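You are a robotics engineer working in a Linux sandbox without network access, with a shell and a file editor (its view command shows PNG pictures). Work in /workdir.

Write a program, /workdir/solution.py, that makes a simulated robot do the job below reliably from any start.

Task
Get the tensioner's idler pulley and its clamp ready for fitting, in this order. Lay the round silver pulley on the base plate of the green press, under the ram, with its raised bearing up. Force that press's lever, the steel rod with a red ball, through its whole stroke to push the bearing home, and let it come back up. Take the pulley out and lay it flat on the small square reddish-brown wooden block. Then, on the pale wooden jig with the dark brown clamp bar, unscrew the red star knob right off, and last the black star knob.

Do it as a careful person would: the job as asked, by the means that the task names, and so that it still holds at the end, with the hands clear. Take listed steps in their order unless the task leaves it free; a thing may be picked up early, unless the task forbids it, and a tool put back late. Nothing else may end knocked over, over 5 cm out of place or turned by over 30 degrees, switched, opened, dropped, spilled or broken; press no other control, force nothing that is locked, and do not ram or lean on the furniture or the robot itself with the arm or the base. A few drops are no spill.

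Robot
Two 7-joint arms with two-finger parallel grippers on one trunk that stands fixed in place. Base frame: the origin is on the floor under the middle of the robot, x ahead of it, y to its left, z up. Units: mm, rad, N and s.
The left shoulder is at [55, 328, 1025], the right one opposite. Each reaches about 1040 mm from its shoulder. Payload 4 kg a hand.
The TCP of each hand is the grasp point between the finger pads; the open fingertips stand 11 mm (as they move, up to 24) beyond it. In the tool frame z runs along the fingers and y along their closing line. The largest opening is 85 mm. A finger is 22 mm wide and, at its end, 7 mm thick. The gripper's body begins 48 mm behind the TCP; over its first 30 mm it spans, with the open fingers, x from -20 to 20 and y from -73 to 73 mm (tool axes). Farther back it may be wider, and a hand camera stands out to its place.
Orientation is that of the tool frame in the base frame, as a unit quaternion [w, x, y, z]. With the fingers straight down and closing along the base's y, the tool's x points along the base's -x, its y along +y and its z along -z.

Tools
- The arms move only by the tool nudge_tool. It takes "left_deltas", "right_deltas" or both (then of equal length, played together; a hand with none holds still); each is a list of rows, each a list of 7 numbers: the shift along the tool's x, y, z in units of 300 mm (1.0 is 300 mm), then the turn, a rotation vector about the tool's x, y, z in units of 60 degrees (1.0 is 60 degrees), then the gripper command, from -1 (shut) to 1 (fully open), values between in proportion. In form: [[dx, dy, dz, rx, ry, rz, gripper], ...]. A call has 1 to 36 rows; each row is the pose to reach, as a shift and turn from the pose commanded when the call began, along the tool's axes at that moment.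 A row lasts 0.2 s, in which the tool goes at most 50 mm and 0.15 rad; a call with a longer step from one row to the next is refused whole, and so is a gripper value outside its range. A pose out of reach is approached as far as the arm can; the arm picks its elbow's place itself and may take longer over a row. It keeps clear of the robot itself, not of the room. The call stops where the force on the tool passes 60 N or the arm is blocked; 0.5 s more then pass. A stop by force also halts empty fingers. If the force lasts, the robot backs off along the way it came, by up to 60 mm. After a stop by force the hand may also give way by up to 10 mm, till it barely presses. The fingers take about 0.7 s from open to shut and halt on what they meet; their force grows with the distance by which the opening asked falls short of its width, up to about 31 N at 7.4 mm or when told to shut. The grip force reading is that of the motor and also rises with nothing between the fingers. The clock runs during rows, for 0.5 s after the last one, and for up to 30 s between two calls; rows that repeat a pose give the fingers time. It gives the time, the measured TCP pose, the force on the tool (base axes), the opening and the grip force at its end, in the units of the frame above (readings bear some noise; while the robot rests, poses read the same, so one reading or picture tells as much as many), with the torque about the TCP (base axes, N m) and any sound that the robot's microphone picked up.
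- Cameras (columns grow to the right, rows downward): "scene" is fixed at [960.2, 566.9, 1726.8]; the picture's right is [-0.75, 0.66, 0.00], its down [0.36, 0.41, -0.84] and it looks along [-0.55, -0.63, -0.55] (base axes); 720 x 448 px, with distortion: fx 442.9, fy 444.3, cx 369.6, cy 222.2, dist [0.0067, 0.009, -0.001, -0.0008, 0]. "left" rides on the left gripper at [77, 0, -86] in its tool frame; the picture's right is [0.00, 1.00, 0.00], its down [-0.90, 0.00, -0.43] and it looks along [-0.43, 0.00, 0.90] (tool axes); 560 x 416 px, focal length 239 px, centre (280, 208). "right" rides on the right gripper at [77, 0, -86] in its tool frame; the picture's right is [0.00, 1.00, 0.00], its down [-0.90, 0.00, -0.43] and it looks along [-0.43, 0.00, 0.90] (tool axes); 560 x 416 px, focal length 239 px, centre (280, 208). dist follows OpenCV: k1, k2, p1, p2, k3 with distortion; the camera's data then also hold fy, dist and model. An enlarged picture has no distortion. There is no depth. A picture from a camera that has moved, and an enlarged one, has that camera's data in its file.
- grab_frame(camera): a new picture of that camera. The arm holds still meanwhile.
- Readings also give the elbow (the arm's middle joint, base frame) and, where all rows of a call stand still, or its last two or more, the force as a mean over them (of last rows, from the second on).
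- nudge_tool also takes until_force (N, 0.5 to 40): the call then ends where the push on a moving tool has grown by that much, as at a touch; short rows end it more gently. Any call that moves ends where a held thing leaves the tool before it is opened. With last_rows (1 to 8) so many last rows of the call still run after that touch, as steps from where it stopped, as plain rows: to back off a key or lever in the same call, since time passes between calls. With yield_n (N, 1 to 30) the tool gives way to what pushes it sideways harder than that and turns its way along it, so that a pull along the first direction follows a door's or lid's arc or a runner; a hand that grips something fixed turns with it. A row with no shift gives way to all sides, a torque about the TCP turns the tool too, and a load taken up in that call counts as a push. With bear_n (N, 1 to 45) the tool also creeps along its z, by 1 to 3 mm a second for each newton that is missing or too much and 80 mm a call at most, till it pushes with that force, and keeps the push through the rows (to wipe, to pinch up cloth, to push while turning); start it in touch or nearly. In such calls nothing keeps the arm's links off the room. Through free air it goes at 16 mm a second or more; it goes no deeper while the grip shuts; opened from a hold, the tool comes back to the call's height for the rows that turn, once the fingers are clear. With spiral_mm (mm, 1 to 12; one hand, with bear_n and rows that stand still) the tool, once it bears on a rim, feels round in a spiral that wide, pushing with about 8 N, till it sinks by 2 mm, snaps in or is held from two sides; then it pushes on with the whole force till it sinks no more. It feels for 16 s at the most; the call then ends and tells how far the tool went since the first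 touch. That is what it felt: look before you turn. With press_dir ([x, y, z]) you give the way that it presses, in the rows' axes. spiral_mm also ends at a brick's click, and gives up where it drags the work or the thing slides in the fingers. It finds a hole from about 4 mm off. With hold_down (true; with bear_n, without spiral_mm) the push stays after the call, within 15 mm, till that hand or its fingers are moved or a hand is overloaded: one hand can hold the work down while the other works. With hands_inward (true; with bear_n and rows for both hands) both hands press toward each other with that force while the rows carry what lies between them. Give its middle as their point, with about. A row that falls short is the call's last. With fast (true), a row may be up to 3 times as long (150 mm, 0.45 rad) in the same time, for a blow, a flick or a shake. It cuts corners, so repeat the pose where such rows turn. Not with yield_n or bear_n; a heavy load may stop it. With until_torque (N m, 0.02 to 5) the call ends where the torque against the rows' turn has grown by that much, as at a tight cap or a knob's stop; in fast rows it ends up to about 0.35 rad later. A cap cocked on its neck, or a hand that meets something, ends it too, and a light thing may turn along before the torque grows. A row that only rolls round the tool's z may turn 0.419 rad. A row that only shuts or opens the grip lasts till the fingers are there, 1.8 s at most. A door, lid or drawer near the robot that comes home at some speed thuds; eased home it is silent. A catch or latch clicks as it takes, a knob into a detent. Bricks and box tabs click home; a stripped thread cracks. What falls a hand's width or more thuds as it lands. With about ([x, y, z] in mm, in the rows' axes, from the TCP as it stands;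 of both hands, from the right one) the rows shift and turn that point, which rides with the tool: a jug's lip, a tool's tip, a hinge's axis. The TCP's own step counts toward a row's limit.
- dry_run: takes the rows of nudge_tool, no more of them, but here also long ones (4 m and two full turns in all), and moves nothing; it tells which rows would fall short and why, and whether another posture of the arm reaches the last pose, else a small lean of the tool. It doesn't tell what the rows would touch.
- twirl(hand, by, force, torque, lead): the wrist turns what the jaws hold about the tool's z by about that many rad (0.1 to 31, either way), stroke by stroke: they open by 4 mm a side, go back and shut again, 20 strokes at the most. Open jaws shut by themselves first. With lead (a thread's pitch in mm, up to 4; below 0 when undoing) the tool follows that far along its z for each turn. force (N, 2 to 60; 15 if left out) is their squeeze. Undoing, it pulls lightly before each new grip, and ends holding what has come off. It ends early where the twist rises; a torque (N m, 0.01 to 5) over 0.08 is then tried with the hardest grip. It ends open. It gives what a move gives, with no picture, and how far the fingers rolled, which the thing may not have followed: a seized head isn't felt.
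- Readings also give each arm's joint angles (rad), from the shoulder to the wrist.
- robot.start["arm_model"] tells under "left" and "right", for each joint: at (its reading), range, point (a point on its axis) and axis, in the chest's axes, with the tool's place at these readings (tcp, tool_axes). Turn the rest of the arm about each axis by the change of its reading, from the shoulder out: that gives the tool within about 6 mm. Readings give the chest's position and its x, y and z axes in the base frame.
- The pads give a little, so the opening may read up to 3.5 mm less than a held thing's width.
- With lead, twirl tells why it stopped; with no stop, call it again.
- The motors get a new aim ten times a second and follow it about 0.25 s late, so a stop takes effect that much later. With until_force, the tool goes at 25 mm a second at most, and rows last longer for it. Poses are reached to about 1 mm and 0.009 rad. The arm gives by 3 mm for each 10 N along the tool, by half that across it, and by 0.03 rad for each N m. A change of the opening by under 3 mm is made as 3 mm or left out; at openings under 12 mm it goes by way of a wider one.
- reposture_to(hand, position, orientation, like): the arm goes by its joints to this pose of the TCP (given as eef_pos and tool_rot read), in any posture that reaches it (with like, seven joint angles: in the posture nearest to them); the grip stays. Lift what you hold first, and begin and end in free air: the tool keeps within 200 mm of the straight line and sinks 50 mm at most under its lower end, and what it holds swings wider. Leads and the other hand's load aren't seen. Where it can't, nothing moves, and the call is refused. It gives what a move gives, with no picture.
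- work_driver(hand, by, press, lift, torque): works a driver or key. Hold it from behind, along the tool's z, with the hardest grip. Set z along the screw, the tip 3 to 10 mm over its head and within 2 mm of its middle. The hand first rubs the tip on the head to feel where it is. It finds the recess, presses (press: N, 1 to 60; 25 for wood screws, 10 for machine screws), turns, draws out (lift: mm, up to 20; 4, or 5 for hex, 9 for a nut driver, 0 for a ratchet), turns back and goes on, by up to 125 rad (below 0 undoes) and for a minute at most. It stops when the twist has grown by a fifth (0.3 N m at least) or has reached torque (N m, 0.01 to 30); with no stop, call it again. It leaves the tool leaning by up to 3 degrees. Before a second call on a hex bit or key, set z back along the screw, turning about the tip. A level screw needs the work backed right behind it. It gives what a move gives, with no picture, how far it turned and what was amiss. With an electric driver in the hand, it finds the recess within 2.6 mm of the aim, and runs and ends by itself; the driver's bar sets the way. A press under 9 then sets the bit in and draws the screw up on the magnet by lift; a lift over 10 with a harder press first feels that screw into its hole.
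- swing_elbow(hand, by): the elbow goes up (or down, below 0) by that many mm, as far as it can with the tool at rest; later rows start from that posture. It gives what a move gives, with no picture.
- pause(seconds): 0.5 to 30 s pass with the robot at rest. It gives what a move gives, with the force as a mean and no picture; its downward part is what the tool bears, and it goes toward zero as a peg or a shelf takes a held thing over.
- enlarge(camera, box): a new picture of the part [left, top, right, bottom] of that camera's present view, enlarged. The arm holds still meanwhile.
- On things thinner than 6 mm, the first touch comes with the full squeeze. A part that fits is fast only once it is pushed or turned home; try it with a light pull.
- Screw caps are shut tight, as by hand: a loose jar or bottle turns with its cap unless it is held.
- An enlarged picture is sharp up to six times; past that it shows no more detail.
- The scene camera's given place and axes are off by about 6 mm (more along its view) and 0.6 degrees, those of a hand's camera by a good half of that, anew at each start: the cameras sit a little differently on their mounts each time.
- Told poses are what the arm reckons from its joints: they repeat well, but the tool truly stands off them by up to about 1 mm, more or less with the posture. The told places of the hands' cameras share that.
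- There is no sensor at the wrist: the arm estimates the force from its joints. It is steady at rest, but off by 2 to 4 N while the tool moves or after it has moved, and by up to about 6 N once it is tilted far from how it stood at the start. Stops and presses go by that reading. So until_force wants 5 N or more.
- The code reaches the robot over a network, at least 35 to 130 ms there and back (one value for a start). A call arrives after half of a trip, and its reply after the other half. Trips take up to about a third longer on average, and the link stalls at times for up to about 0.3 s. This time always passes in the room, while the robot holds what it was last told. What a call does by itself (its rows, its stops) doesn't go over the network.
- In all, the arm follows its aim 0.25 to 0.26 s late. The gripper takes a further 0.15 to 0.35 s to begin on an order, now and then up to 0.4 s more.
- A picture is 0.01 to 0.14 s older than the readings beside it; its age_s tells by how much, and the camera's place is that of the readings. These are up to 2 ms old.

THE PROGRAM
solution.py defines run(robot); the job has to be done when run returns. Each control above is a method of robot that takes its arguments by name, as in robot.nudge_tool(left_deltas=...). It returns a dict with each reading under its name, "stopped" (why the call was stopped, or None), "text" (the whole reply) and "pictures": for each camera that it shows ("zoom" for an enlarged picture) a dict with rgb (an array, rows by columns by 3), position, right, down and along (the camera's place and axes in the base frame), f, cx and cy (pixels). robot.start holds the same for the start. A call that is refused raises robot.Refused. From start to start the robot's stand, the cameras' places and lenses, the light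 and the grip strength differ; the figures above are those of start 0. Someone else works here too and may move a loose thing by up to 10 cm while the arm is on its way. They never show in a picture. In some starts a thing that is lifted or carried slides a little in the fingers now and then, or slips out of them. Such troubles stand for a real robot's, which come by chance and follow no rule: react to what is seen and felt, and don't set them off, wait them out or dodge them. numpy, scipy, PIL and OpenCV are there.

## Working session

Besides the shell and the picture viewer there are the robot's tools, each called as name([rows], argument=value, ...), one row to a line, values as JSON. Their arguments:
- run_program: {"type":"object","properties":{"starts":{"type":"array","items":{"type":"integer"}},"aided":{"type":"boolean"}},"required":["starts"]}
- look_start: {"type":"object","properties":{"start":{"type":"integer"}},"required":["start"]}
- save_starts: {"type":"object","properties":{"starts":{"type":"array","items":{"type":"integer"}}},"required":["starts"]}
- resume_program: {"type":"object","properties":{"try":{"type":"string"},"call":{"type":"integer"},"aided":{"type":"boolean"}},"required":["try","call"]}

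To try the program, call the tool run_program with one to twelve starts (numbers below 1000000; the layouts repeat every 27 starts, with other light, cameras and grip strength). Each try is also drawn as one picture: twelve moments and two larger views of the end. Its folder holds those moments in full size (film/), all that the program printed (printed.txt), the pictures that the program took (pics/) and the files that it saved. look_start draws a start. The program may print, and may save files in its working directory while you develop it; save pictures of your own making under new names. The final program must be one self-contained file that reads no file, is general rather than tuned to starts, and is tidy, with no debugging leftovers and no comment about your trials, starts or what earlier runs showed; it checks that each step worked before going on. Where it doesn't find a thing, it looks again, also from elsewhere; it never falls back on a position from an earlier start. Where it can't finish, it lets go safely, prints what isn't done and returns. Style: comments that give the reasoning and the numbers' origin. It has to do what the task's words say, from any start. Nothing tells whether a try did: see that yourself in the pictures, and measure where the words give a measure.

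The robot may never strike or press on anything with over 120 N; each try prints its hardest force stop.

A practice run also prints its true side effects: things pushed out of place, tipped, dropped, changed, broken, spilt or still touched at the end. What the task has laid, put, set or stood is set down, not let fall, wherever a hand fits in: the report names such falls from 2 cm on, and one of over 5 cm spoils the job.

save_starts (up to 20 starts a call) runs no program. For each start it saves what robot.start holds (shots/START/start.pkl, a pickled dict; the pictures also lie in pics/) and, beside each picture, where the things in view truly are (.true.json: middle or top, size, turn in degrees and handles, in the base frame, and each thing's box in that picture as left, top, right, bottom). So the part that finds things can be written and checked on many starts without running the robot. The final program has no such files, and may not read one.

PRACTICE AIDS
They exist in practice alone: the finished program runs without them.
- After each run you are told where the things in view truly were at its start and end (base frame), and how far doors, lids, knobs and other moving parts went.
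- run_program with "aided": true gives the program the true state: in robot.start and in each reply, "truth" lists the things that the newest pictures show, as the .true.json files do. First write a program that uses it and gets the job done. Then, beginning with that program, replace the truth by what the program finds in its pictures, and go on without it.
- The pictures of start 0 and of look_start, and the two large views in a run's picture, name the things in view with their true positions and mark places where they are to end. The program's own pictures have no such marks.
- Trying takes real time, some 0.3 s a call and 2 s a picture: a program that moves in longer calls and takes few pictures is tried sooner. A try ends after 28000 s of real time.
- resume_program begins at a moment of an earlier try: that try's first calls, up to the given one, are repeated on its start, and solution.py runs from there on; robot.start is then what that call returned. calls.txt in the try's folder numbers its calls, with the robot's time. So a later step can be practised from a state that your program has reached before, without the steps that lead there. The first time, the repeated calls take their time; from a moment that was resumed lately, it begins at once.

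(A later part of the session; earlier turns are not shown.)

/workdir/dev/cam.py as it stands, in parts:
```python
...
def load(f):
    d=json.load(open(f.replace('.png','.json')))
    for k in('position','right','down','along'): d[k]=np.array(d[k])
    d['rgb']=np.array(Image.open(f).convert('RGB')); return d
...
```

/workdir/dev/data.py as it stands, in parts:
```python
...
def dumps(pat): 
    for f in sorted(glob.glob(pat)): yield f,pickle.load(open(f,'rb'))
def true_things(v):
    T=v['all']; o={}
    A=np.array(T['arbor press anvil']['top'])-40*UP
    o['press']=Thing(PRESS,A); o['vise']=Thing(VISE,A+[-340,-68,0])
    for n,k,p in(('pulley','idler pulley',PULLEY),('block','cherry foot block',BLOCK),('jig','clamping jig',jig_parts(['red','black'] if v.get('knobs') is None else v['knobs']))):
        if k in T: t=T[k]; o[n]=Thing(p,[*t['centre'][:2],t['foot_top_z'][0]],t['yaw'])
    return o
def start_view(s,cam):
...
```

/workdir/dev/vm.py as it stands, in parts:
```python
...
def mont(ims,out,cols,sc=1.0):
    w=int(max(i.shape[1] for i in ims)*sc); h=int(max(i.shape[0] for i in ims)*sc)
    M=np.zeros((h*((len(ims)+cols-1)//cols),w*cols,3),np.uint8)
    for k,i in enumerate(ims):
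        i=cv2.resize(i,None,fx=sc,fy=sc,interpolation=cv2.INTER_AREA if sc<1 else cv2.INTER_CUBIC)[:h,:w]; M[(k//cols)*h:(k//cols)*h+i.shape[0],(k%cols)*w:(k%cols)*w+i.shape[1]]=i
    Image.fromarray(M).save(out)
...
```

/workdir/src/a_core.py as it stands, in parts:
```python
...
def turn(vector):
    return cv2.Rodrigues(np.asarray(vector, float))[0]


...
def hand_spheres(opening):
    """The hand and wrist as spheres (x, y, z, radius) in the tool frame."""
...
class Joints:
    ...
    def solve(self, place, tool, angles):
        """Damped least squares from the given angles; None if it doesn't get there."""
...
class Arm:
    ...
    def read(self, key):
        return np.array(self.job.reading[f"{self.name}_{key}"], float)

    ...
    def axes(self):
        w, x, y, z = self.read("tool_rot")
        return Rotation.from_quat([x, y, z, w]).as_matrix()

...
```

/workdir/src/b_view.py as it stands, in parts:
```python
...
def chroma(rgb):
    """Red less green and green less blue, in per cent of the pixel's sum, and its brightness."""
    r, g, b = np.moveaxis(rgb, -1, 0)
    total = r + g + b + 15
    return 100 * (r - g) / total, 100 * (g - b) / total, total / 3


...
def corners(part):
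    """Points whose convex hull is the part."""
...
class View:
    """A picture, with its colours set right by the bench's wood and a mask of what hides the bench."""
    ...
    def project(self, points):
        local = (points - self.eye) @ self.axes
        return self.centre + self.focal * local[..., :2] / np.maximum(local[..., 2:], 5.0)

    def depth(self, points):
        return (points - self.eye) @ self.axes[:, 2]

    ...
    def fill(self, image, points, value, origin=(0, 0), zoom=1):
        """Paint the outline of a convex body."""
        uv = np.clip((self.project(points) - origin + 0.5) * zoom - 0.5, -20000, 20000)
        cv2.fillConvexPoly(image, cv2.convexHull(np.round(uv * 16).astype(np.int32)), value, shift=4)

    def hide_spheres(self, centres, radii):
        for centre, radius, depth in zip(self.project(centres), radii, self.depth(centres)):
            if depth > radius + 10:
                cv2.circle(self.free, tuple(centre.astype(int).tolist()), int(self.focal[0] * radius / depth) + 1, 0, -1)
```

```bash
cd /workdir && cat dev/b_truth.py dev/data.py dev/vm.py dev/mont.py dev/fing2.py
```

```text
import pickle, time
np.set_printoptions(precision=1, suppress=True, linewidth=200)
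LOGF = open('log.txt', 'w')
def LOG(arm, control, a):
    r = arm.job.reading
    n = len(a.get(arm.name + '_deltas', []))
    extra = {k: v for k, v in a.items() if k in ('until_force', 'bear_n')}
    txt = [l for l in r['text'].split('\n') if not l.startswith(('right_', 'left_', 'chest', 'time', 'stops so', 'left joints', 'right joints'))]
    print('%.1f' % r['time_s'], arm.name[0], control[:5], n, extra or '', arm.place, 'F', arm.read('wrist_force'), 'gap', arm.gap, 'q', arm.read('joint angles'), txt or '', file=LOGF, flush=True)
class Eyes:
    def __init__(s, robot): s.robot = robot; s.n = 0; s.T = {}; s.note(robot.start['truth']); s.jig0 = None
    def note(s, truth):
        for t in truth:
            if t['name'] != 'star knob':
                old = s.T.get(t['name'])
                if old and t['name'] in ('idler pulley', 'cherry foot block', 'clamping jig') and (old['centre'] != t['centre'] or old['yaw'] != t['yaw']):
                    print('   TRUE', t['name'], t['centre'], t['yaw'], t['tilt'], file=LOGF)
                s.T[t['name']] = t
    def view(s, name, pic): return dict(pic=pic, cam=name, truth=s.robot.start['truth'], gap=85.3)
    def look(s, arm):
        r = s.robot.grab_frame(camera=arm.name); s.note(r['truth'])
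        return dict(pic=r['pictures'][arm.name], cam=arm.name, truth=r['truth'], place=arm.place, axes=arm.axes, gap=arm.gap, held=arm.load is not None)
    def dump(s, view, what, near, knobs=None):
        s.n += 1
        pickle.dump(dict(view, what=what, near=near and (near.origin, near.yaw), all=dict(s.T), knobs=knobs), open('v%03d_%s.pkl' % (s.n, what), 'wb'))
        print('   look', s.n, what, [(t['centre'], t['tilt']) for t in view['truth'] if t['name'] == 'star knob'] if what in ('jig', 'knob') else '', file=LOGF)
    def press(s, views, near):
        s.dump(views[0], 'press', near)
        return Thing(PRESS, np.array(s.T['arbor press anvil']['top']) - 40 * UP)
    def vise(s, views, near): return Thing(VISE, np.array(s.T['arbor press anvil']['top']) + [-340, -68, -40])
    def lever(s, view, press): s.dump(view, 'lever', press); return 0
    def find(s, name, view, near, job):
        s.dump(view, name, near, list(job.knobs_on))
        if name == 'knob': return None
        t = s.T[{'pulley': 'idler pulley', 'block': 'cherry foot block', 'jig': 'clamping jig'}[name]]
        parts = {'pulley': PULLEY, 'block': BLOCK, 'jig': jig_parts(job.knobs_on)}[name]
        return Thing(parts, [*t['centre'][:2], t['foot_top_z'][0]], t['yaw'])
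import pickle,glob,sys
exec(open('src/a_core.py').read()); exec(open('src/b_view.py').read())
from PIL import Image
sys.path.insert(0,'dev')
from vm import mont
np.set_printoptions(precision=2,suppress=True,linewidth=200)
def dumps(pat): 
    for f in sorted(glob.glob(pat)): yield f,pickle.load(open(f,'rb'))
def true_things(v):
    T=v['all']; o={}
    A=np.array(T['arbor press anvil']['top'])-40*UP
    o['press']=Thing(PRESS,A); o['vise']=Thing(VISE,A+[-340,-68,0])
    for n,k,p in(('pulley','idler pulley',PULLEY),('block','cherry foot block',BLOCK),('jig','clamping jig',jig_parts(['red','black'] if v.get('knobs') is None else v['knobs']))):
        if k in T: t=T[k]; o[n]=Thing(p,[*t['centre'][:2],t['foot_top_z'][0]],t['yaw'])
    return o
def start_view(s,cam):
    import json
    d=pickle.load(open(f'shots/{s}/start.pkl','rb'))
    T={}
    for c in('scene','left','right'):
        for t in json.load(open(f'shots/{s}/pics/000_{c}.true.json'))['things']: T[t['name']]=t
    v=dict(pic=d['pictures'][cam],cam=cam,all=T,knobs=None,held=False)
    if cam!='scene':
        w,x,y,z=d[cam+'_tool_rot']; v.update(place=np.array(d[cam+'_eef_pos']),axes=Rotation.from_quat([x,y,z,w]).as_matrix(),gap=d[cam+'_finger_gap'])
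    return v
import sys,pickle,glob,numpy as np,cv2
from PIL import Image
def mont(ims,out,cols,sc=1.0):
    w=int(max(i.shape[1] for i in ims)*sc); h=int(max(i.shape[0] for i in ims)*sc)
    M=np.zeros((h*((len(ims)+cols-1)//cols),w*cols,3),np.uint8)
    for k,i in enumerate(ims):
        i=cv2.resize(i,None,fx=sc,fy=sc,interpolation=cv2.INTER_AREA if sc<1 else cv2.INTER_CUBIC)[:h,:w]; M[(k//cols)*h:(k//cols)*h+i.shape[0],(k%cols)*w:(k%cols)*w+i.shape[1]]=i
    Image.fromarray(M).save(out)
if __name__=='__main__':
    ims=[]
    for f in sys.argv[4:]:
        v=pickle.load(open(f,'rb')); im=v['pic']['rgb'].copy(); cv2.putText(im,f.split('/')[-2][4:]+' '+f.split('/')[-1][:-4],(4,16),0,0.55,(255,255,0),2); ims.append(im)
    mont(ims,sys.argv[1],int(sys.argv[2]),float(sys.argv[3]))
import sys
from PIL import Image
out=sys.argv[1]; cols=int(sys.argv[2]); sc=float(sys.argv[3]); fs=sys.argv[4:]
ims=[Image.open(f).convert('RGB') for f in fs]
w=int(max(i.width for i in ims)*sc); h=int(max(i.height for i in ims)*sc)
M=Image.new('RGB',(w*cols,h*((len(ims)+cols-1)//cols)))
for k,i in enumerate(ims): M.paste(i.resize((int(i.width*sc),int(i.height*sc)),Image.LANCZOS),((k%cols)*w,(k//cols)*h))
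M.save(out)
exec(open('dev/data.py').read())
def segs(p):
    tz,y0,y0b,y1,pz,py=p
    return [((11,44,tz),(11,48.5,tz),6),((8,y0,9),(-7,y0,9),10),((-11,y0b,5),(-11,y0b,-22),14),((11,y1,8),(11,y1,2),5),((10,9.5,pz),(10,15.5,pz),10),((10,py,pz-0.5),(10,py,pz-1.8),4)]
HINT=[(0,0,1),(0,-1,0),(0,-1,0),(0,1,0),(0,0,1),(0,1,0)]
def measure(v,p):
    V=View(v['pic']); R=v['axes']; P=[];N=[];K=[]
    for k,((a,b,n),h) in enumerate(zip(segs(p),HINT)):
        for s in(-1,1):
            w=v['place']+(np.linspace(a,b,n)*[1,s,1])@R.T; u=V.project(w); d=u[-1]-u[0]; nn=np.array([d[1],-d[0]])/np.linalg.norm(d)
            if nn@(V.project(w[0]+R@(np.array(h)*[1,s,1]))-u[0])<0: nn=-nn
            P+=list(w); N+=[nn]*n; K+=[k]*n
    P=np.array(P);N=np.array(N);K=np.array(K); u=V.project(P)
    J=np.column_stack([((V.project(P-0.1*e)-u)*N).sum(1)/0.1 for e in R.T]+[((V.project(V.eye+(P-V.eye)@turn(np.radians(0.01)*e))-u)*N).sum(1)/0.01 for e in V.axes.T])
    d=np.arange(-30,30.01,0.25); uv=(u[:,None]+d[None,:,None]*N[:,None]).astype(np.float32)
    L=cv2.remap(V.rgb[...,0].copy(),uv,None,cv2.INTER_LINEAR,borderMode=cv2.BORDER_REPLICATE)
    E=np.zeros_like(L); E[:,4:-4]=L[:,8:]-L[:,:-8]; E=E/(np.minimum(np.roll(L,8,1),200)+40)*1.0 if 0 else E
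    g=np.arange(-6,6.01,0.5); T=np.array(list(product(g,g,g)))
    Es=cv2.GaussianBlur(np.clip(E,0,80),(0,0),5,sigmaY=0.01)
    idx=np.clip(np.round((T@J[:,:3].T+30)*4).astype(int),0,len(d)-1)
    t=T[Es[np.arange(len(P)),idx].sum(1).argmax()]
    x=np.r_[t,0,0,0]
    for win in(4,2.5,2):
        pred=J@x; m=np.abs(d[None]-pred[:,None])<win
        Em=np.where(m,E,0); j=Em.argmax(1); ok=Em.max(1)>20
        W=np.where((np.abs(d[None]-d[j][:,None])<1.3),np.clip(E,0,None),0); meas=(W*d).sum(1)/(W.sum(1)+1e-9)
        w=ok/(1+((meas-pred)/win*2)**2)
        A=J.T*w@J/0.7**2+np.diag(1/np.array([2,2,2,.2,.2,.2])**2); x=np.linalg.solve(A,J.T*w@meas/0.7**2)
    return x,meas,J,K,ok,u,N
vs=[start_view(s,'left') for s in range(40)]
p=np.array([8.0,42.65,42.65,49.65,-48,17.0])
for it in range(6):
    out=[measure(v,p) for v in vs]; X=np.array([o[0] for o in out])
    mean=np.array([np.mean([np.median(o[1][(o[3]==k)&o[4]]) if 0 else np.mean(o[1][(o[3]==k)&o[4]]) for o in out if ((o[3]==k)&o[4]).any()]) for k in range(6)])
    res=[np.sqrt(np.mean((o[1]-o[2]@o[0])[o[4]]**2)) for o in out]
    print('p',p,'mean px',mean,'Xmean',X.mean(0),'std',X.std(0),'res %.2f %.2f'%(np.median(res),np.max(res)))
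    o=out[0]; sens=[]
    for k in range(6):
        q=p.copy(); q[k]+=0.1; o2=measure(vs[0],q); sens.append((((o2[5]-o[5])*o[6]).sum(1))[o[3]==k].mean()/0.1)
    p=p+mean/np.array(sens)
print(X[:8]); print([round(float(o[4].mean()),2) for o in out])
ims=[]
for s in (0,1,5,7,17,4):
    v=vs[s]; x,meas,J,K,ok,u,N=out[s]; im=cv2.resize(v['pic']['rgb'],None,fx=4,fy=4,interpolation=cv2.INTER_CUBIC)
    im=(255*(im/255.)**0.6).astype(np.uint8)
    for q,o in zip(u+N*(J@x)[:,None],ok): cv2.circle(im,tuple(((q+0.5)*4).astype(int).tolist()),2,(0,255,0) if o else (255,0,0),-1)
    ims.append(im[940:1660,560:1680])
mont(ims,'pics/m0.png',3,0.55)
print(np.corrcoef(X.T)); print([np.round((np.array(v['pic']['position'])-v['place'])@v['axes'],1) for v in vs[:8]])
```

```bash
cd /workdir && ls runs/013_start5/*.pkl | xargs -n1 basename | tr '\n' ' ' && python dev/vm.py pics/m0.png 4 0.72 $(ls runs/013_start5/v*.pkl | head -20)
```

```text
v001_press.pkl v002_press.pkl v003_pulley.pkl v004_block.pkl v005_jig.pkl v006_press.pkl v007_pulley.pkl v008_pulley.pkl v009_pulley.pkl v010_pulley.pkl v011_pulley.pkl v012_pulley.pkl v013_pulley.pkl v014_pulley.pkl v015_pulley.pkl v016_lever.pkl v017_pulley.pkl v018_lever.pkl v019_pulley.pkl v020_pulley.pkl v021_block.pkl v022_block.pkl v023_pulley.pkl v024_pulley.pkl v025_block.pkl v026_jig.pkl v027_jig.pkl v028_jig.pkl v029_jig.pkl v030_jig.pkl v031_jig.pkl v032_jig.pkl v033_jig.pkl v034_jig.pkl v035_jig.pkl v036_jig.pkl v037_knob.pkl v038_knob.pkl 
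```

View /workdir/pics/m0.png

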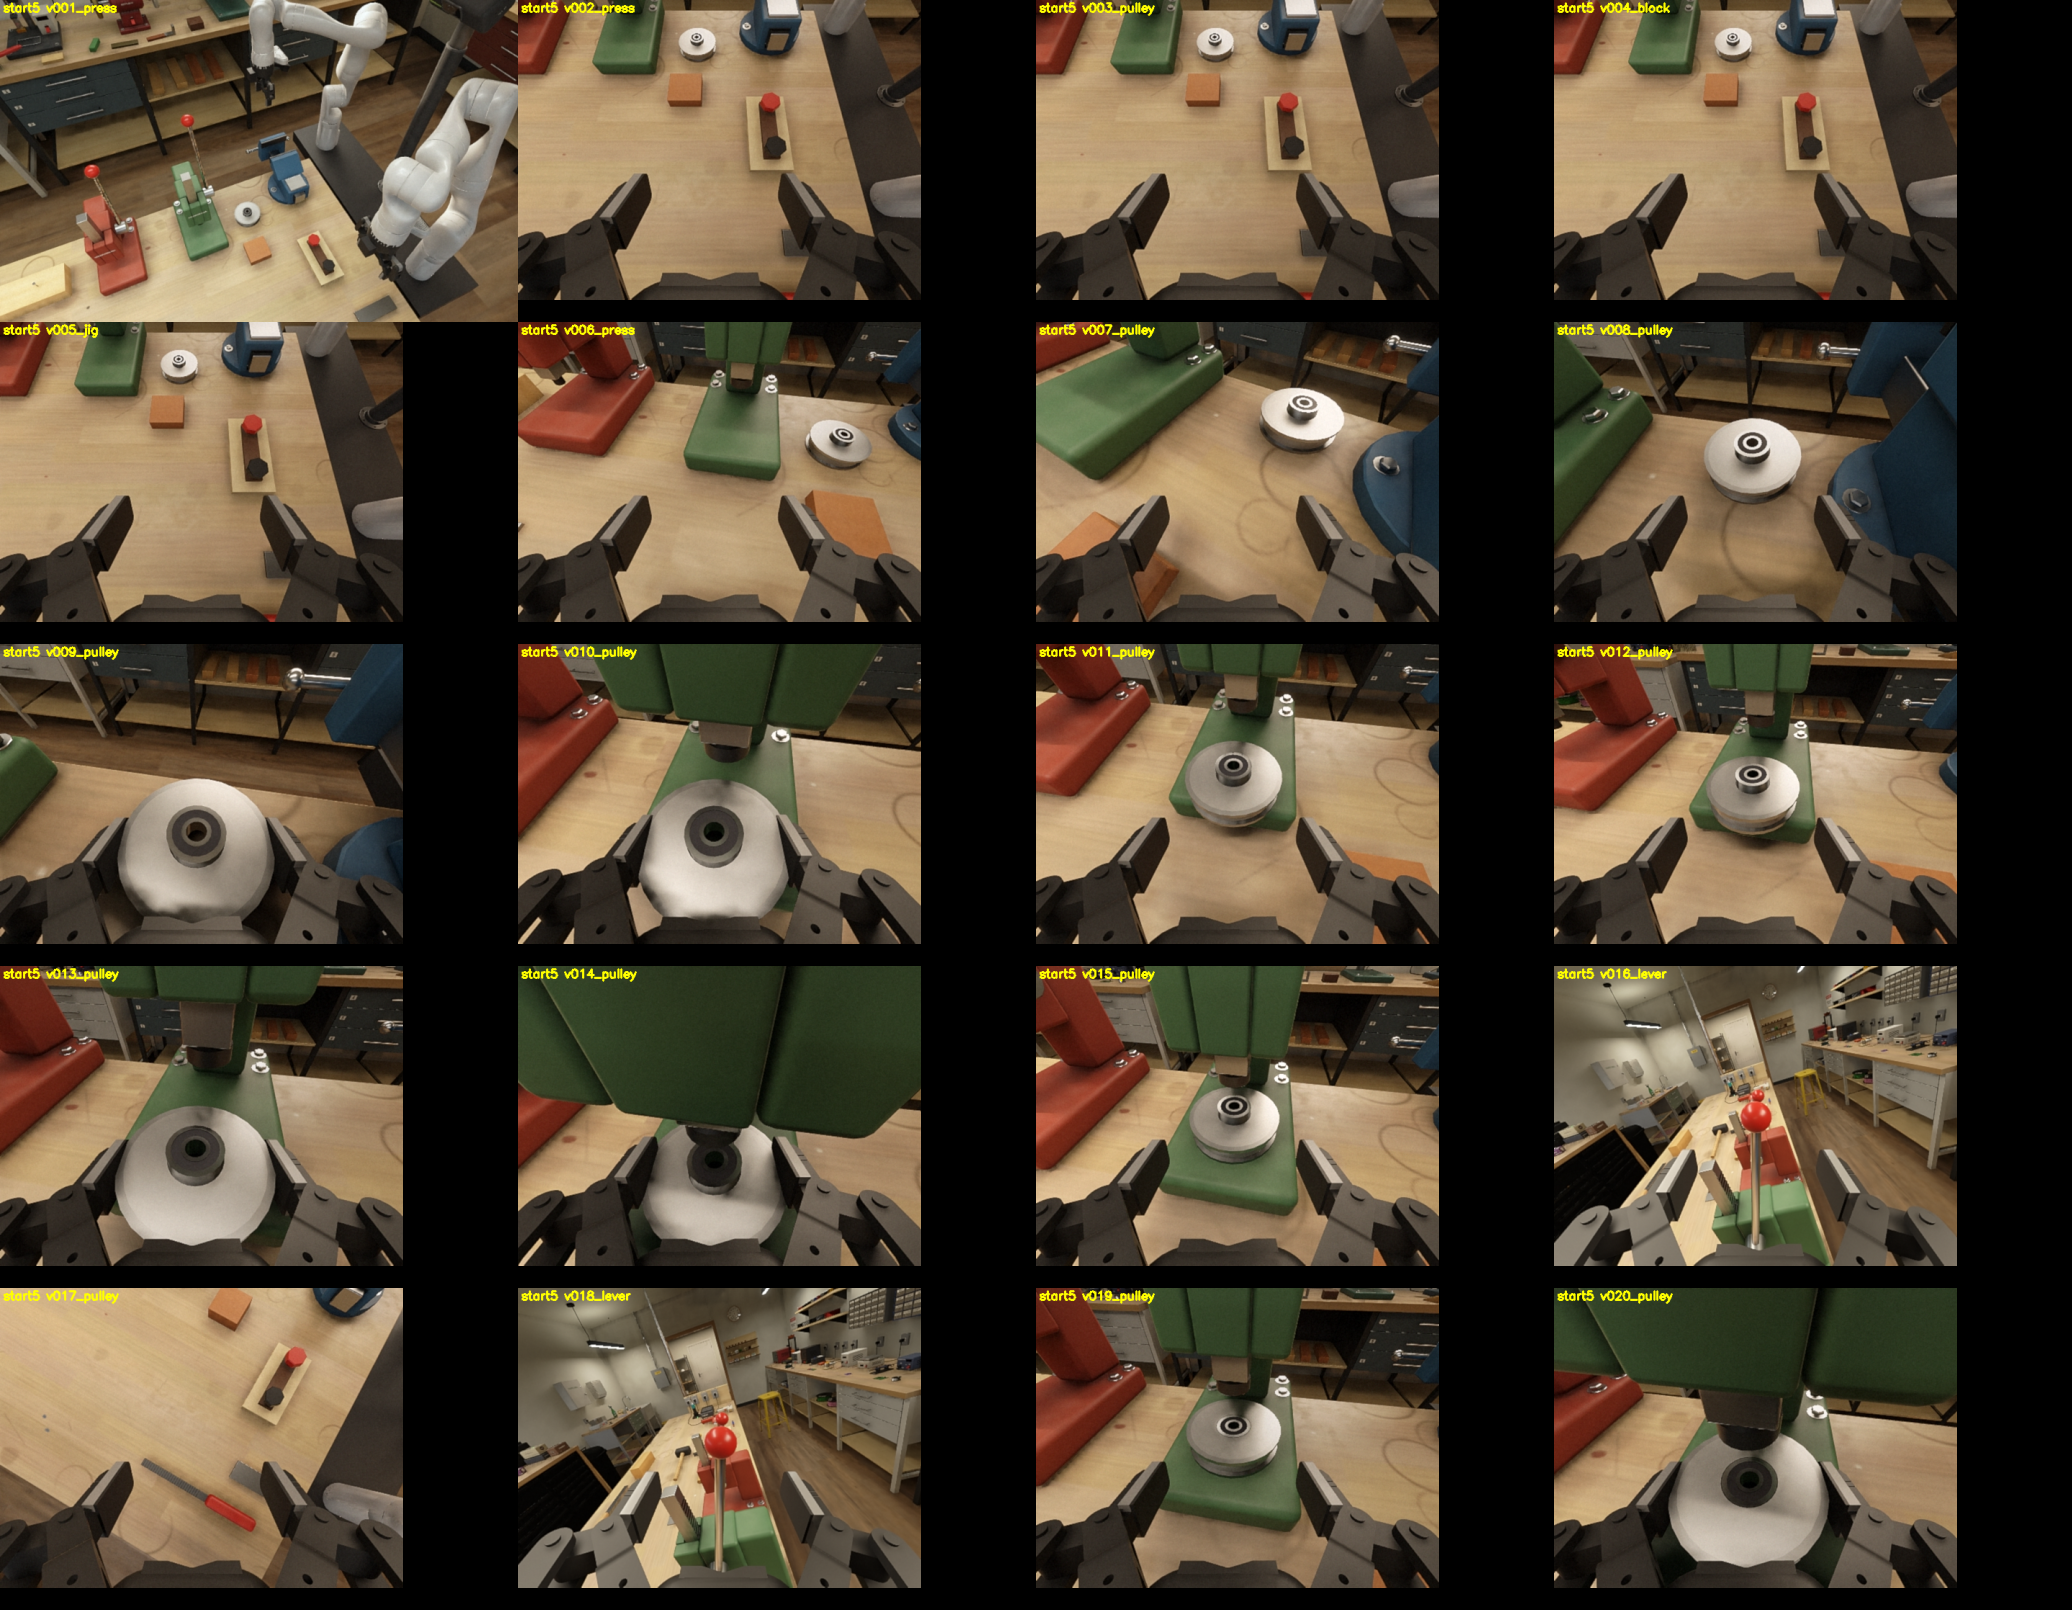

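```bash
cd /workdir && cat > dev/f3.py <<'E'
exec(open('dev/data.py').read())
ims=[]
for s in (4,17):
    v=start_view(s,'left'); im=cv2.resize(v['pic']['rgb'][225:416,120:440],None,fx=3,fy=3,interpolation=cv2.INTER_CUBIC)
    ims.append((255*(im/255.)**0.6).astype(np.uint8))
mont(ims,'pics/m0.png',2,1)
v=pickle.load(open('runs/013_start5/v008_pulley.pkl','rb')); print(v['truth'][:3]); print({k:(x if k!='rgb' else 0) for k,x in v['pic'].items()})
E
python dev/f3.py
```

```text
[{'name': 'idler pulley', 'centre': [535.0, -111.0, 911.0], 'size': [80.0, 80.0, 22.0], 'yaw': 0.0, 'tilt': 0, 'foot_top_z': [900.0, 922.0]}, {'name': 'arbor press anvil', 'top': [730.0, -10.0, 940.0], 'size': [100.0, 100.0], 'yaw': 180.0}, {'name': 'arbor press lever', 'centre': [680.0, -79.0, 1191.0], 'handles': [[680.0, -117.0, 1313.0]], 'moves': 'turns', 'axis': [-1.0, 0.0, 0.0], 'pivot': [680.0, -45.0, 1085.0], 'now': -0.0, 'shut_open': [0.0, 115.0]}]
{'position': array([ 515.7,   -6.6, 1048.9]), 'right': array([-0.98, -0.18, -0.01]), 'down': array([-0.14,  0.81, -0.57]), 'along': array([ 0.11, -0.56, -0.82]), 'f': 239.0, 'cx': 280.0, 'cy': 208.0, 'age_s': 0.034, 'rgb': 0}
```

View /workdir/pics/m0.png

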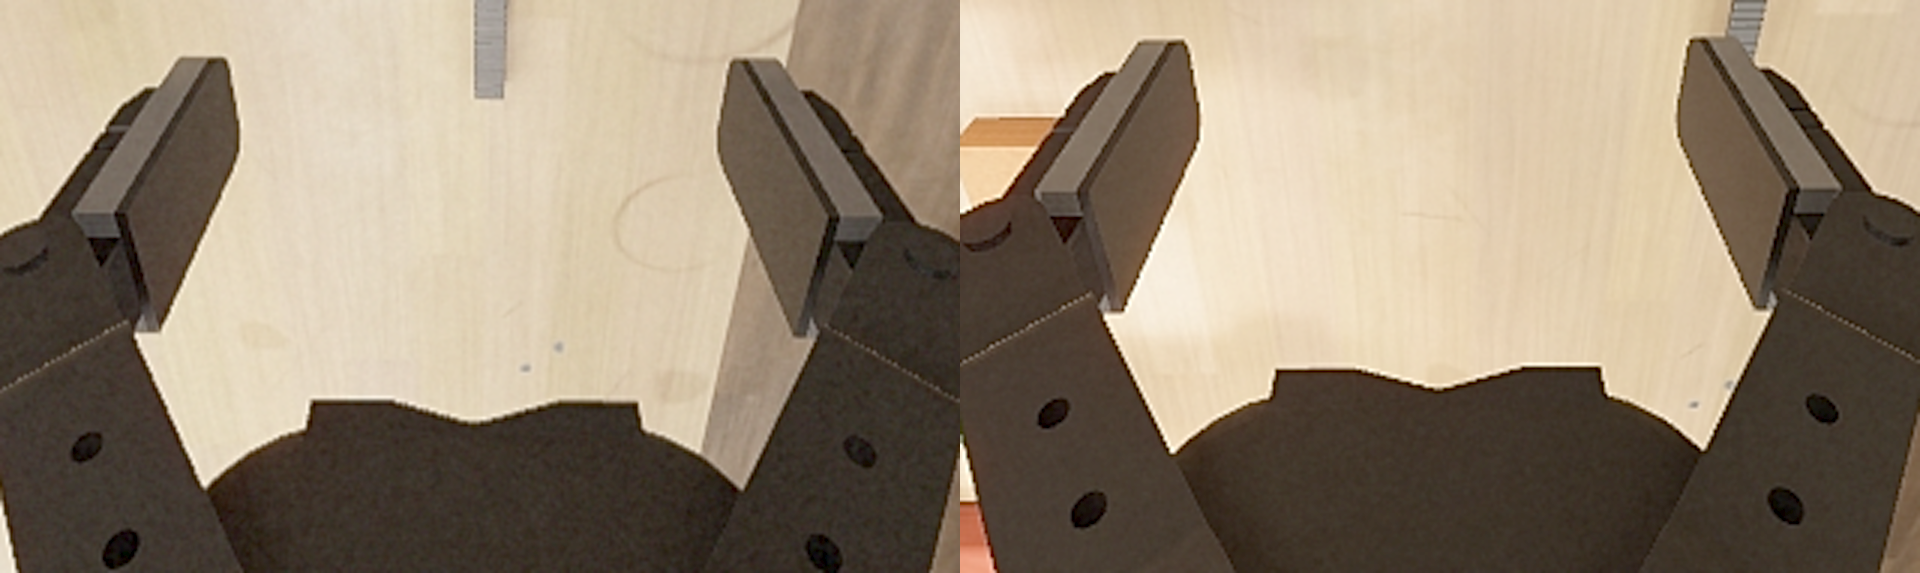

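```bash
cd /workdir && cat > dev/f4.py <<'E'
exec(open('dev/data.py').read())
import time
# segments ordered so that bright lies to the left for y>0 half
def segs(p):
    tz,y0,y0b,y1,pz,py=p
    return [((11,y1,2),(11,y1,7.5),4),((11,48.3,tz),(11,44,tz),6),((8,y0,9),(-7,y0,9),10),((-11,y0b,4),(-11,y0b,-22),14),
            ((18.5,py,pz-2.0),(18.5,py,pz-0.7),4),((18.5,12.5,pz),(18.5,8,pz),10)]
ORDER=[3,0,1,2,5,4]
def outline(p):
    P=[];T=[];K=[]
    for k,(a,b,n) in enumerate(segs(p)):
        for s in(-1,1):
            w=np.linspace(a,b,n)*[1,s,1]; P+=list(w); T+=[s*(w[-1]-w[0])]*n; K+=[k]*n
    return np.array(P),np.array(T),np.array(K)
def measure(v,p):
    V=View(v['pic']); R=v['axes']; P,T,K=outline(p)
    W=v['place']+P@R.T
    def seen(x): return V.project(V.eye+(W-V.eye-R@x[:3])@turn(R@np.radians(x[3:])))
    t=V.project(W+0.01*T@R.T)-V.project(W); N=t[:,::-1]*[1,-1]/np.linalg.norm(t,axis=1,keepdims=True); N=-N
    L=np.sqrt(V.rgb[...,0])
    def prof(uv): return cv2.remap(L,uv.astype(np.float32),None,cv2.INTER_LINEAR,borderMode=cv2.BORDER_REPLICATE)
    g=np.arange(-12,12.01,1.0); S=np.array(list(product(g,g[3:-3],g)))
    uv=V.project(W[None]-(S@R.T)[:,None])
    sc=np.clip(prof(uv+3*N)-prof(uv-3*N),0,4).mean(1)
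    x=np.r_[S[sc.argmax()],0,0,0]
    for reach in(4,3,2,2):
        u=seen(x); d=np.arange(-reach,reach+.01,.25)
        uv=u[:,None]+d[:,None]*N[:,None]
        E=np.clip(prof(uv+N[:,None])-prof(uv-N[:,None]),0,None); ok=E.max(1)>1.2
        Wt=np.clip(E-0.6*E.max(1,keepdims=True),0,None); m=(Wt*d).sum(1)/(Wt.sum(1)+1e-9)
        J=np.column_stack([((seen(x+0.01*e)-u)*N).sum(1)/0.01 for e in np.eye(6)])
        w=ok/(1+(3*m/reach)**2)/0.6**2; pr=1/np.array([3,3,3,.3,.3,.3])**2
        x=x+np.linalg.solve(J.T*w@J+np.diag(pr),J.T*w@m-pr*x)
    m0=m+((u-V.project(W))*N).sum(1)
    return x,m,K,ok,u,N,m0,V.project(W),sc.max()
if __name__=='__main__':
  vs=[start_view(s,'left') for s in range(40)]
  p=np.array([8.4,41.55,42.9,49.2,-48,13.5])
  for it in range(4):
    t0=time.time(); out=[measure(v,p) for v in vs]; X=np.array([o[0] for o in out])
    res=[np.sqrt(np.mean(o[1][o[3]]**2)) for o in out]
    # mean misfit per segment when the mean mount error is taken out
    v=vs[0]; V=View(v['pic']); R=v['axes']; P,T,K=outline(p); W=v['place']+P@R.T; xm=X.mean(0); N=out[0][5]
    dm=((V.project(V.eye+(W-V.eye-R@xm[:3])@turn(R@np.radians(xm[3:])))-V.project(W))*N).sum(1)
    mean=np.array([np.mean([np.median(o[1][(K==k)&o[3]]) for o in out if ((K==k)&o[3]).any()])+dm[K==k].mean() for k in range(6)])
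    print('p',p,'mean px',mean,'Xmean',xm,'std',X.std(0),'res %.2f %.2f'%(np.median(res),np.max(res)),'%.2fs'%((time.time()-t0)/40))
    for k,i in enumerate(ORDER):
        q=p.copy(); q[i]+=0.1; s=((V.project(v['place']+outline(q)[0]@R.T)-V.project(W))*N).sum(1)[K==k].mean()/0.1
        p[i]+=mean[k]/s
  print(X[:8]); print([round(float(o[3].mean()),2) for o in out]); print(np.array([o[8] for o in out]))
  ims=[]
  for s in (0,1,5,7,17,4):
    v=vs[s]; x,m,K,ok,u,N,*_=out[s]; im=cv2.resize(v['pic']['rgb'],None,fx=4,fy=4,interpolation=cv2.INTER_CUBIC)
    im=(255*(im/255.)**0.6).astype(np.uint8)
    for q,o,n in zip(u,ok,N): cv2.circle(im,tuple(((q+0.5)*4).astype(int).tolist()),2,(0,255,0) if o else (255,0,0),-1)
    ims.append(im[900:1520,620:1620])
  mont(ims,'pics/m0.png',3,0.6)
E
python dev/f4.py
```

```text
p [  8.4   41.55  42.9   49.2  -48.    13.5 ] mean px [  0.02  -3.23  -1.22  -0.15  -0.58 -17.27] Xmean [ 1.04 -0.26  4.54  0.01 -0.84 -0.07] std [2.85 1.63 3.15 0.2  0.29 0.28] res 0.99 1.08 0.08s
p [  5.78  42.16  42.97  49.21 -52.28  13.36] mean px [-0.39  2.98  1.31  0.05 -0.06  1.23] Xmean [ 1.23 -0.29  0.24 -0.04 -0.91 -0.05] std [3.04 1.66 3.05 0.22 0.22 0.26] res 0.65 0.82 0.08s
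p [  8.1   41.51  42.95  49.   -52.02  13.34] mean px [ 0.02  0.54  0.04 -0.02 -0.01  0.05] Xmean [ 0.11 -0.23  0.13 -0.05 -0.16 -0.01] std [3.03 1.64 3.   0.24 0.26 0.27] res 0.26 0.48 0.08s
p [  8.53  41.49  42.96  49.01 -52.01  13.34] mean px [ 0.    0.01 -0.01 -0.    0.    0.01] Xmean [-0.05 -0.22 -0.01 -0.05  0.03 -0.  ] std [3.02 1.64 3.01 0.24 0.26 0.27] res 0.26 0.50 0.08s
[[ 0.77 -2.34 -1.82  0.03 -0.09  0.2 ]
 [-3.71 -1.6   2.33 -0.25 -0.09  0.53]
 [-1.2  -0.61  1.95 -0.12 -0.13 -0.37]
 [-1.09  0.31  2.16  0.1   0.5  -0.07]
 [ 0.9   0.89 -4.16  0.31 -0.31 -0.17]
 [-6.96  1.94  5.15 -0.38 -0.18 -0.43]
 [ 0.78 -0.12 -1.42 -0.    0.16 -0.21]
 [ 7.02  0.82 -4.28 -0.1  -0.08 -0.2 ]]
[1.0, 1.0, 0.96, 1.0, 1.0, 0.96, 0.96, 0.97, 0.92, 0.97, 1.0, 0.96, 0.96, 0.96, 0.97, 0.97, 0.99, 0.96, 0.96, 1.0, 0.96, 0.98, 1.0, 0.97, 0.96, 0.96, 0.96, 1.0, 1.0, 0.97, 1.0, 1.0, 0.97, 1.0, 0.99, 0.93, 0.96, 1.0, 0.96, 0.97]
[4.   3.8  3.88 4.   3.93 3.88 3.85 3.83 3.55 3.91 3.93 3.88 3.9  3.88 3.88 3.87 3.91 3.86 3.87 3.9  3.86 3.94 3.97 3.86 3.83 3.84 3.87 3.96 3.79 3.85 4.   3.87 3.88 3.92 3.89 3.73 3.88 3.89 3.9
 3.9 ]
```

View /workdir/pics/m0.png

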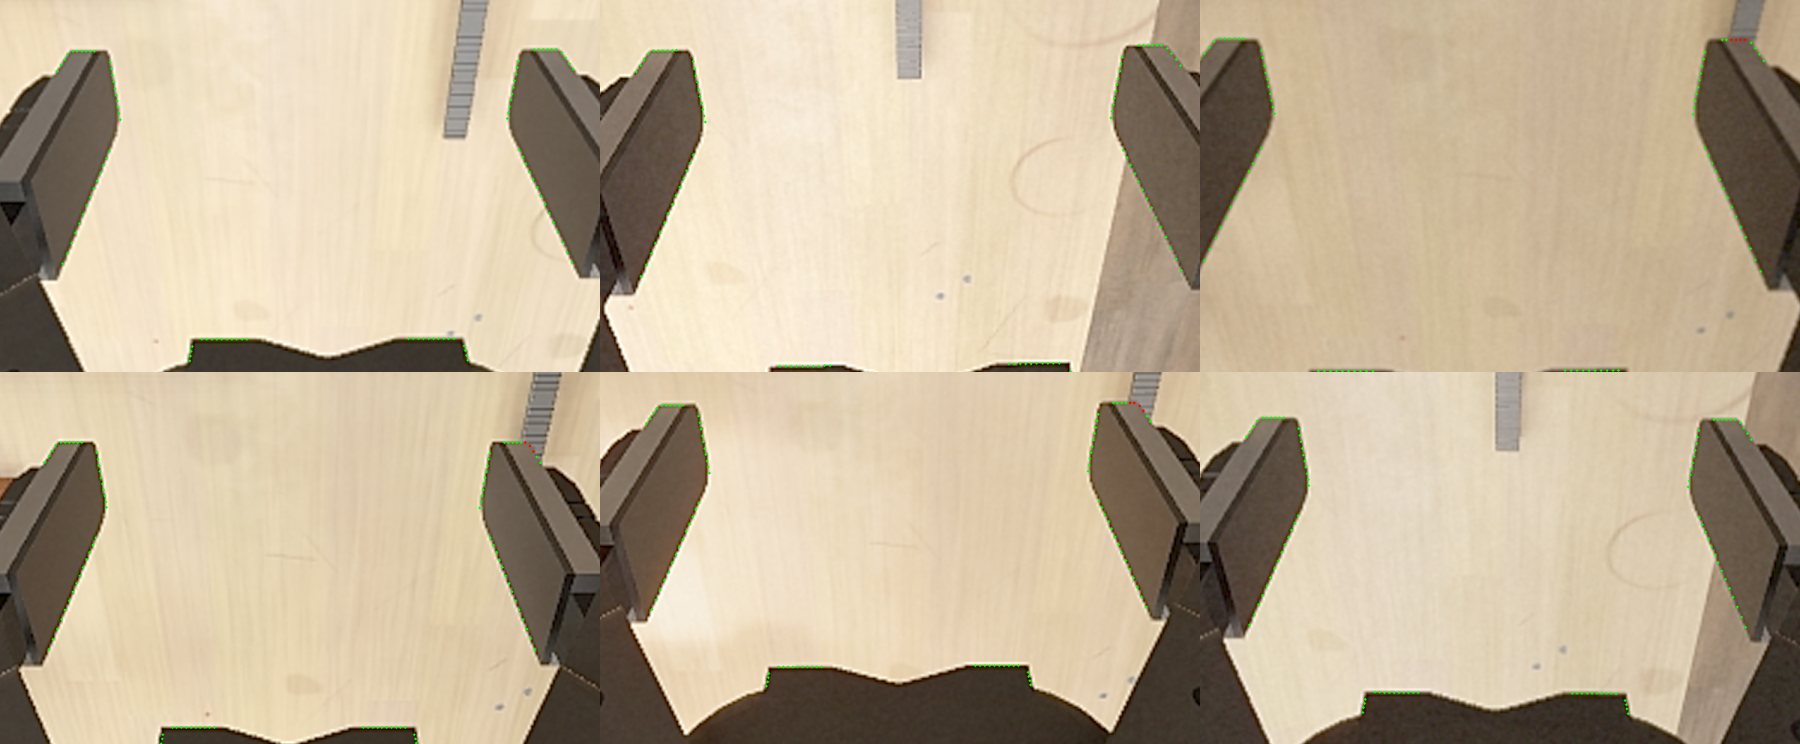

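```bash
cd /workdir && cat > dev/cs2.py <<'E'
exec(open('dev/f4.py').read().split("if __name__")[0])
p=np.array([8.53,41.49,42.96,49.01,-52.01,13.34])
import collections
S=collections.defaultdict(list)
def labels(V,things):
    lab=np.zeros(V.free.shape,np.uint8); names={}
    items=[(t,part) for t in things for part in t.parts]
    items.sort(key=lambda i:i[1].z[0]+i[0].origin[2])
    for t,part in items:
        pts=t.origin+corners(part)@t.axes.T
        if V.depth(pts).min()<10: continue
        V.fill(lab,pts,names.setdefault(part.colour,len(names)+1))
    return lab,names
for s in (1,2,24,5,3,7):
    x=measure(start_view(s,'left'),p)[0]; row=[]
    for f,v in dumps(f'runs/013_start{s}/v*.pkl'):
        if v['cam']!='left' or v['what']=='lever': continue
        V=View(v['pic']); g=(V.rgb.mean((0,1))/v['pic']['rgb'].mean((0,1))); row.append(g)
        R=v['axes']; V.eye=V.eye+R@x[:3]; V.axes=turn(R@np.radians(x[3:]))@V.axes
        if v['held']: continue
        sp=hand_spheres(np.clip(v['gap'],0,85)); V.hide_spheres(v['place']+sp[:,:3]@R.T,sp[:,3]+2)
        T=true_things(v); lab,names=labels(V,T.values())
        for c,k in names.items():
            m=cv2.erode(((lab==k)&(V.free>0)).astype(np.uint8),np.ones((5,5)))>0
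            if c and m.sum()>60: S[c].append(V.rgb[m][np.random.randint(0,m.sum(),300)])
        b=np.zeros_like(lab); A=T['press'].origin; V.fill(b,np.array([[A[0]+dx,A[1]+dy,900] for dx in(-400,100) for dy in(-140,330)]),1) if V.depth(np.array([[A[0]+dx,A[1]+dy,900] for dx in(-400,100) for dy in(-140,330)])).min()>10 else 0
        m=cv2.erode(((lab==0)&(b>0)&(V.free>0)).astype(np.uint8),np.ones((7,7)))>0
        if m.sum()>60: S['wood'].append(V.rgb[m][np.random.randint(0,m.sum(),300)])
    row=np.array(row); print(s,'gain r',np.percentile(row[:,0],[0,25,50,75,100]),'b/r',np.percentile(row[:,2]/row[:,0],[0,25,50,75,100]))
im=np.full((700,1400,3),255,np.uint8)
COL=dict(green=(0,160,0),blue=(0,0,255),steel=(120,120,120),cherry=(255,128,0),brown=(120,60,20),red=(255,0,0),black=(0,0,0),wood=(220,200,0))
for c,l in S.items():
    a=np.concatenate(l); r,y,L=chroma(a); print(c,len(l),'red',np.percentile(r,[2,10,50,90,98]),'yel',np.percentile(y,[2,10,50,90,98]),'L',np.percentile(L,[2,10,50,90,98]).round())
    k=np.random.randint(0,len(a),2500)
    for i in k:
        cv2.circle(im,(int(200+r[i]*9),int(500-y[i]*18)),1,COL[c],-1); cv2.circle(im,(int(900+r[i]*9),int(690-L[i]*2.6)),1,COL[c],-1)
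for t in range(-20,51,10):
    for o in(200,900): cv2.line(im,(o+t*9,0),(o+t*9,700),(200,200,255)); cv2.putText(im,str(t),(o+t*9,12),0,.4,(0,0,0))
for t in range(-10,26,5): cv2.line(im,(0,500-t*18),(700,500-t*18),(200,200,255)); cv2.putText(im,str(t),(0,500-t*18),0,.4,(0,0,0))
for t in range(0,251,50): cv2.line(im,(700,int(690-t*2.6)),(1400,int(690-t*2.6)),(200,200,255)); cv2.putText(im,str(t),(705,int(690-t*2.6)),0,.4,(0,0,0))
Image.fromarray(im).save('pics/m0.png')
E
python dev/cs2.py
```

```text
1 gain r [0.82 0.84 0.84 0.86 0.98] b/r [0.89 0.94 0.96 0.97 0.99]
2 gain r [0.83 0.93 0.95 0.98 1.08] b/r [0.94 0.96 0.98 0.99 1.02]
24 gain r [0.89 0.93 0.98 1.05 1.19] b/r [0.97 1.   1.02 1.03 1.06]
5 gain r [0.9  1.02 1.05 1.08 1.27] b/r [0.99 1.05 1.07 1.08 1.16]
3 gain r [0.93 1.   1.03 1.06 1.28] b/r [0.93 0.98 1.   1.02 1.04]
7 gain r [0.95 0.99 1.05 1.09 1.17] b/r [0.95 1.   1.02 1.06 1.07]
green 92 red [-11.66  -9.83  -6.89  -1.65   7.  ] yel [ 2.2   7.73 13.07 16.87 18.56] L [ 28.  39.  69. 117. 140.]
blue 103 red [-12.85 -11.62  -7.22   7.43   9.16] yel [-10.84  -9.6   -5.82   6.77   9.12] L [ 16.  28.  56. 102. 133.]
steel 124 red [-0.3   0.58  1.88  7.79  9.79] yel [-1.09 -0.04  1.64  7.24  8.89] L [ 20.  53. 163. 229. 255.]
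cherry 116 red [ 2.64  4.19 15.19 27.81 30.42] yel [ 1.75  3.14 11.18 14.22 15.1 ] L [ 22.  30.  70. 141. 156.]
brown 96 red [ 7.22 11.17 14.77 18.79 21.79] yel [ 3.65  6.18  8.08 10.71 12.41] L [ 30.  43.  74.  94. 112.]
red 40 red [18.75 29.84 40.85 50.89 58.47] yel [2.02 2.85 3.97 6.02 7.53] L [ 34.  62. 101. 122. 148.]
black 72 red [ 1.46  2.82  4.23  8.56 11.22] yel [0.2  1.62 3.01 7.88 9.63] L [25. 29. 47. 68. 83.]
wood 94 red [3.2  4.63 5.83 7.75 9.82] yel [ 2.46  5.73  7.14  8.88 10.24] L [ 35. 107. 165. 181. 190.]
```

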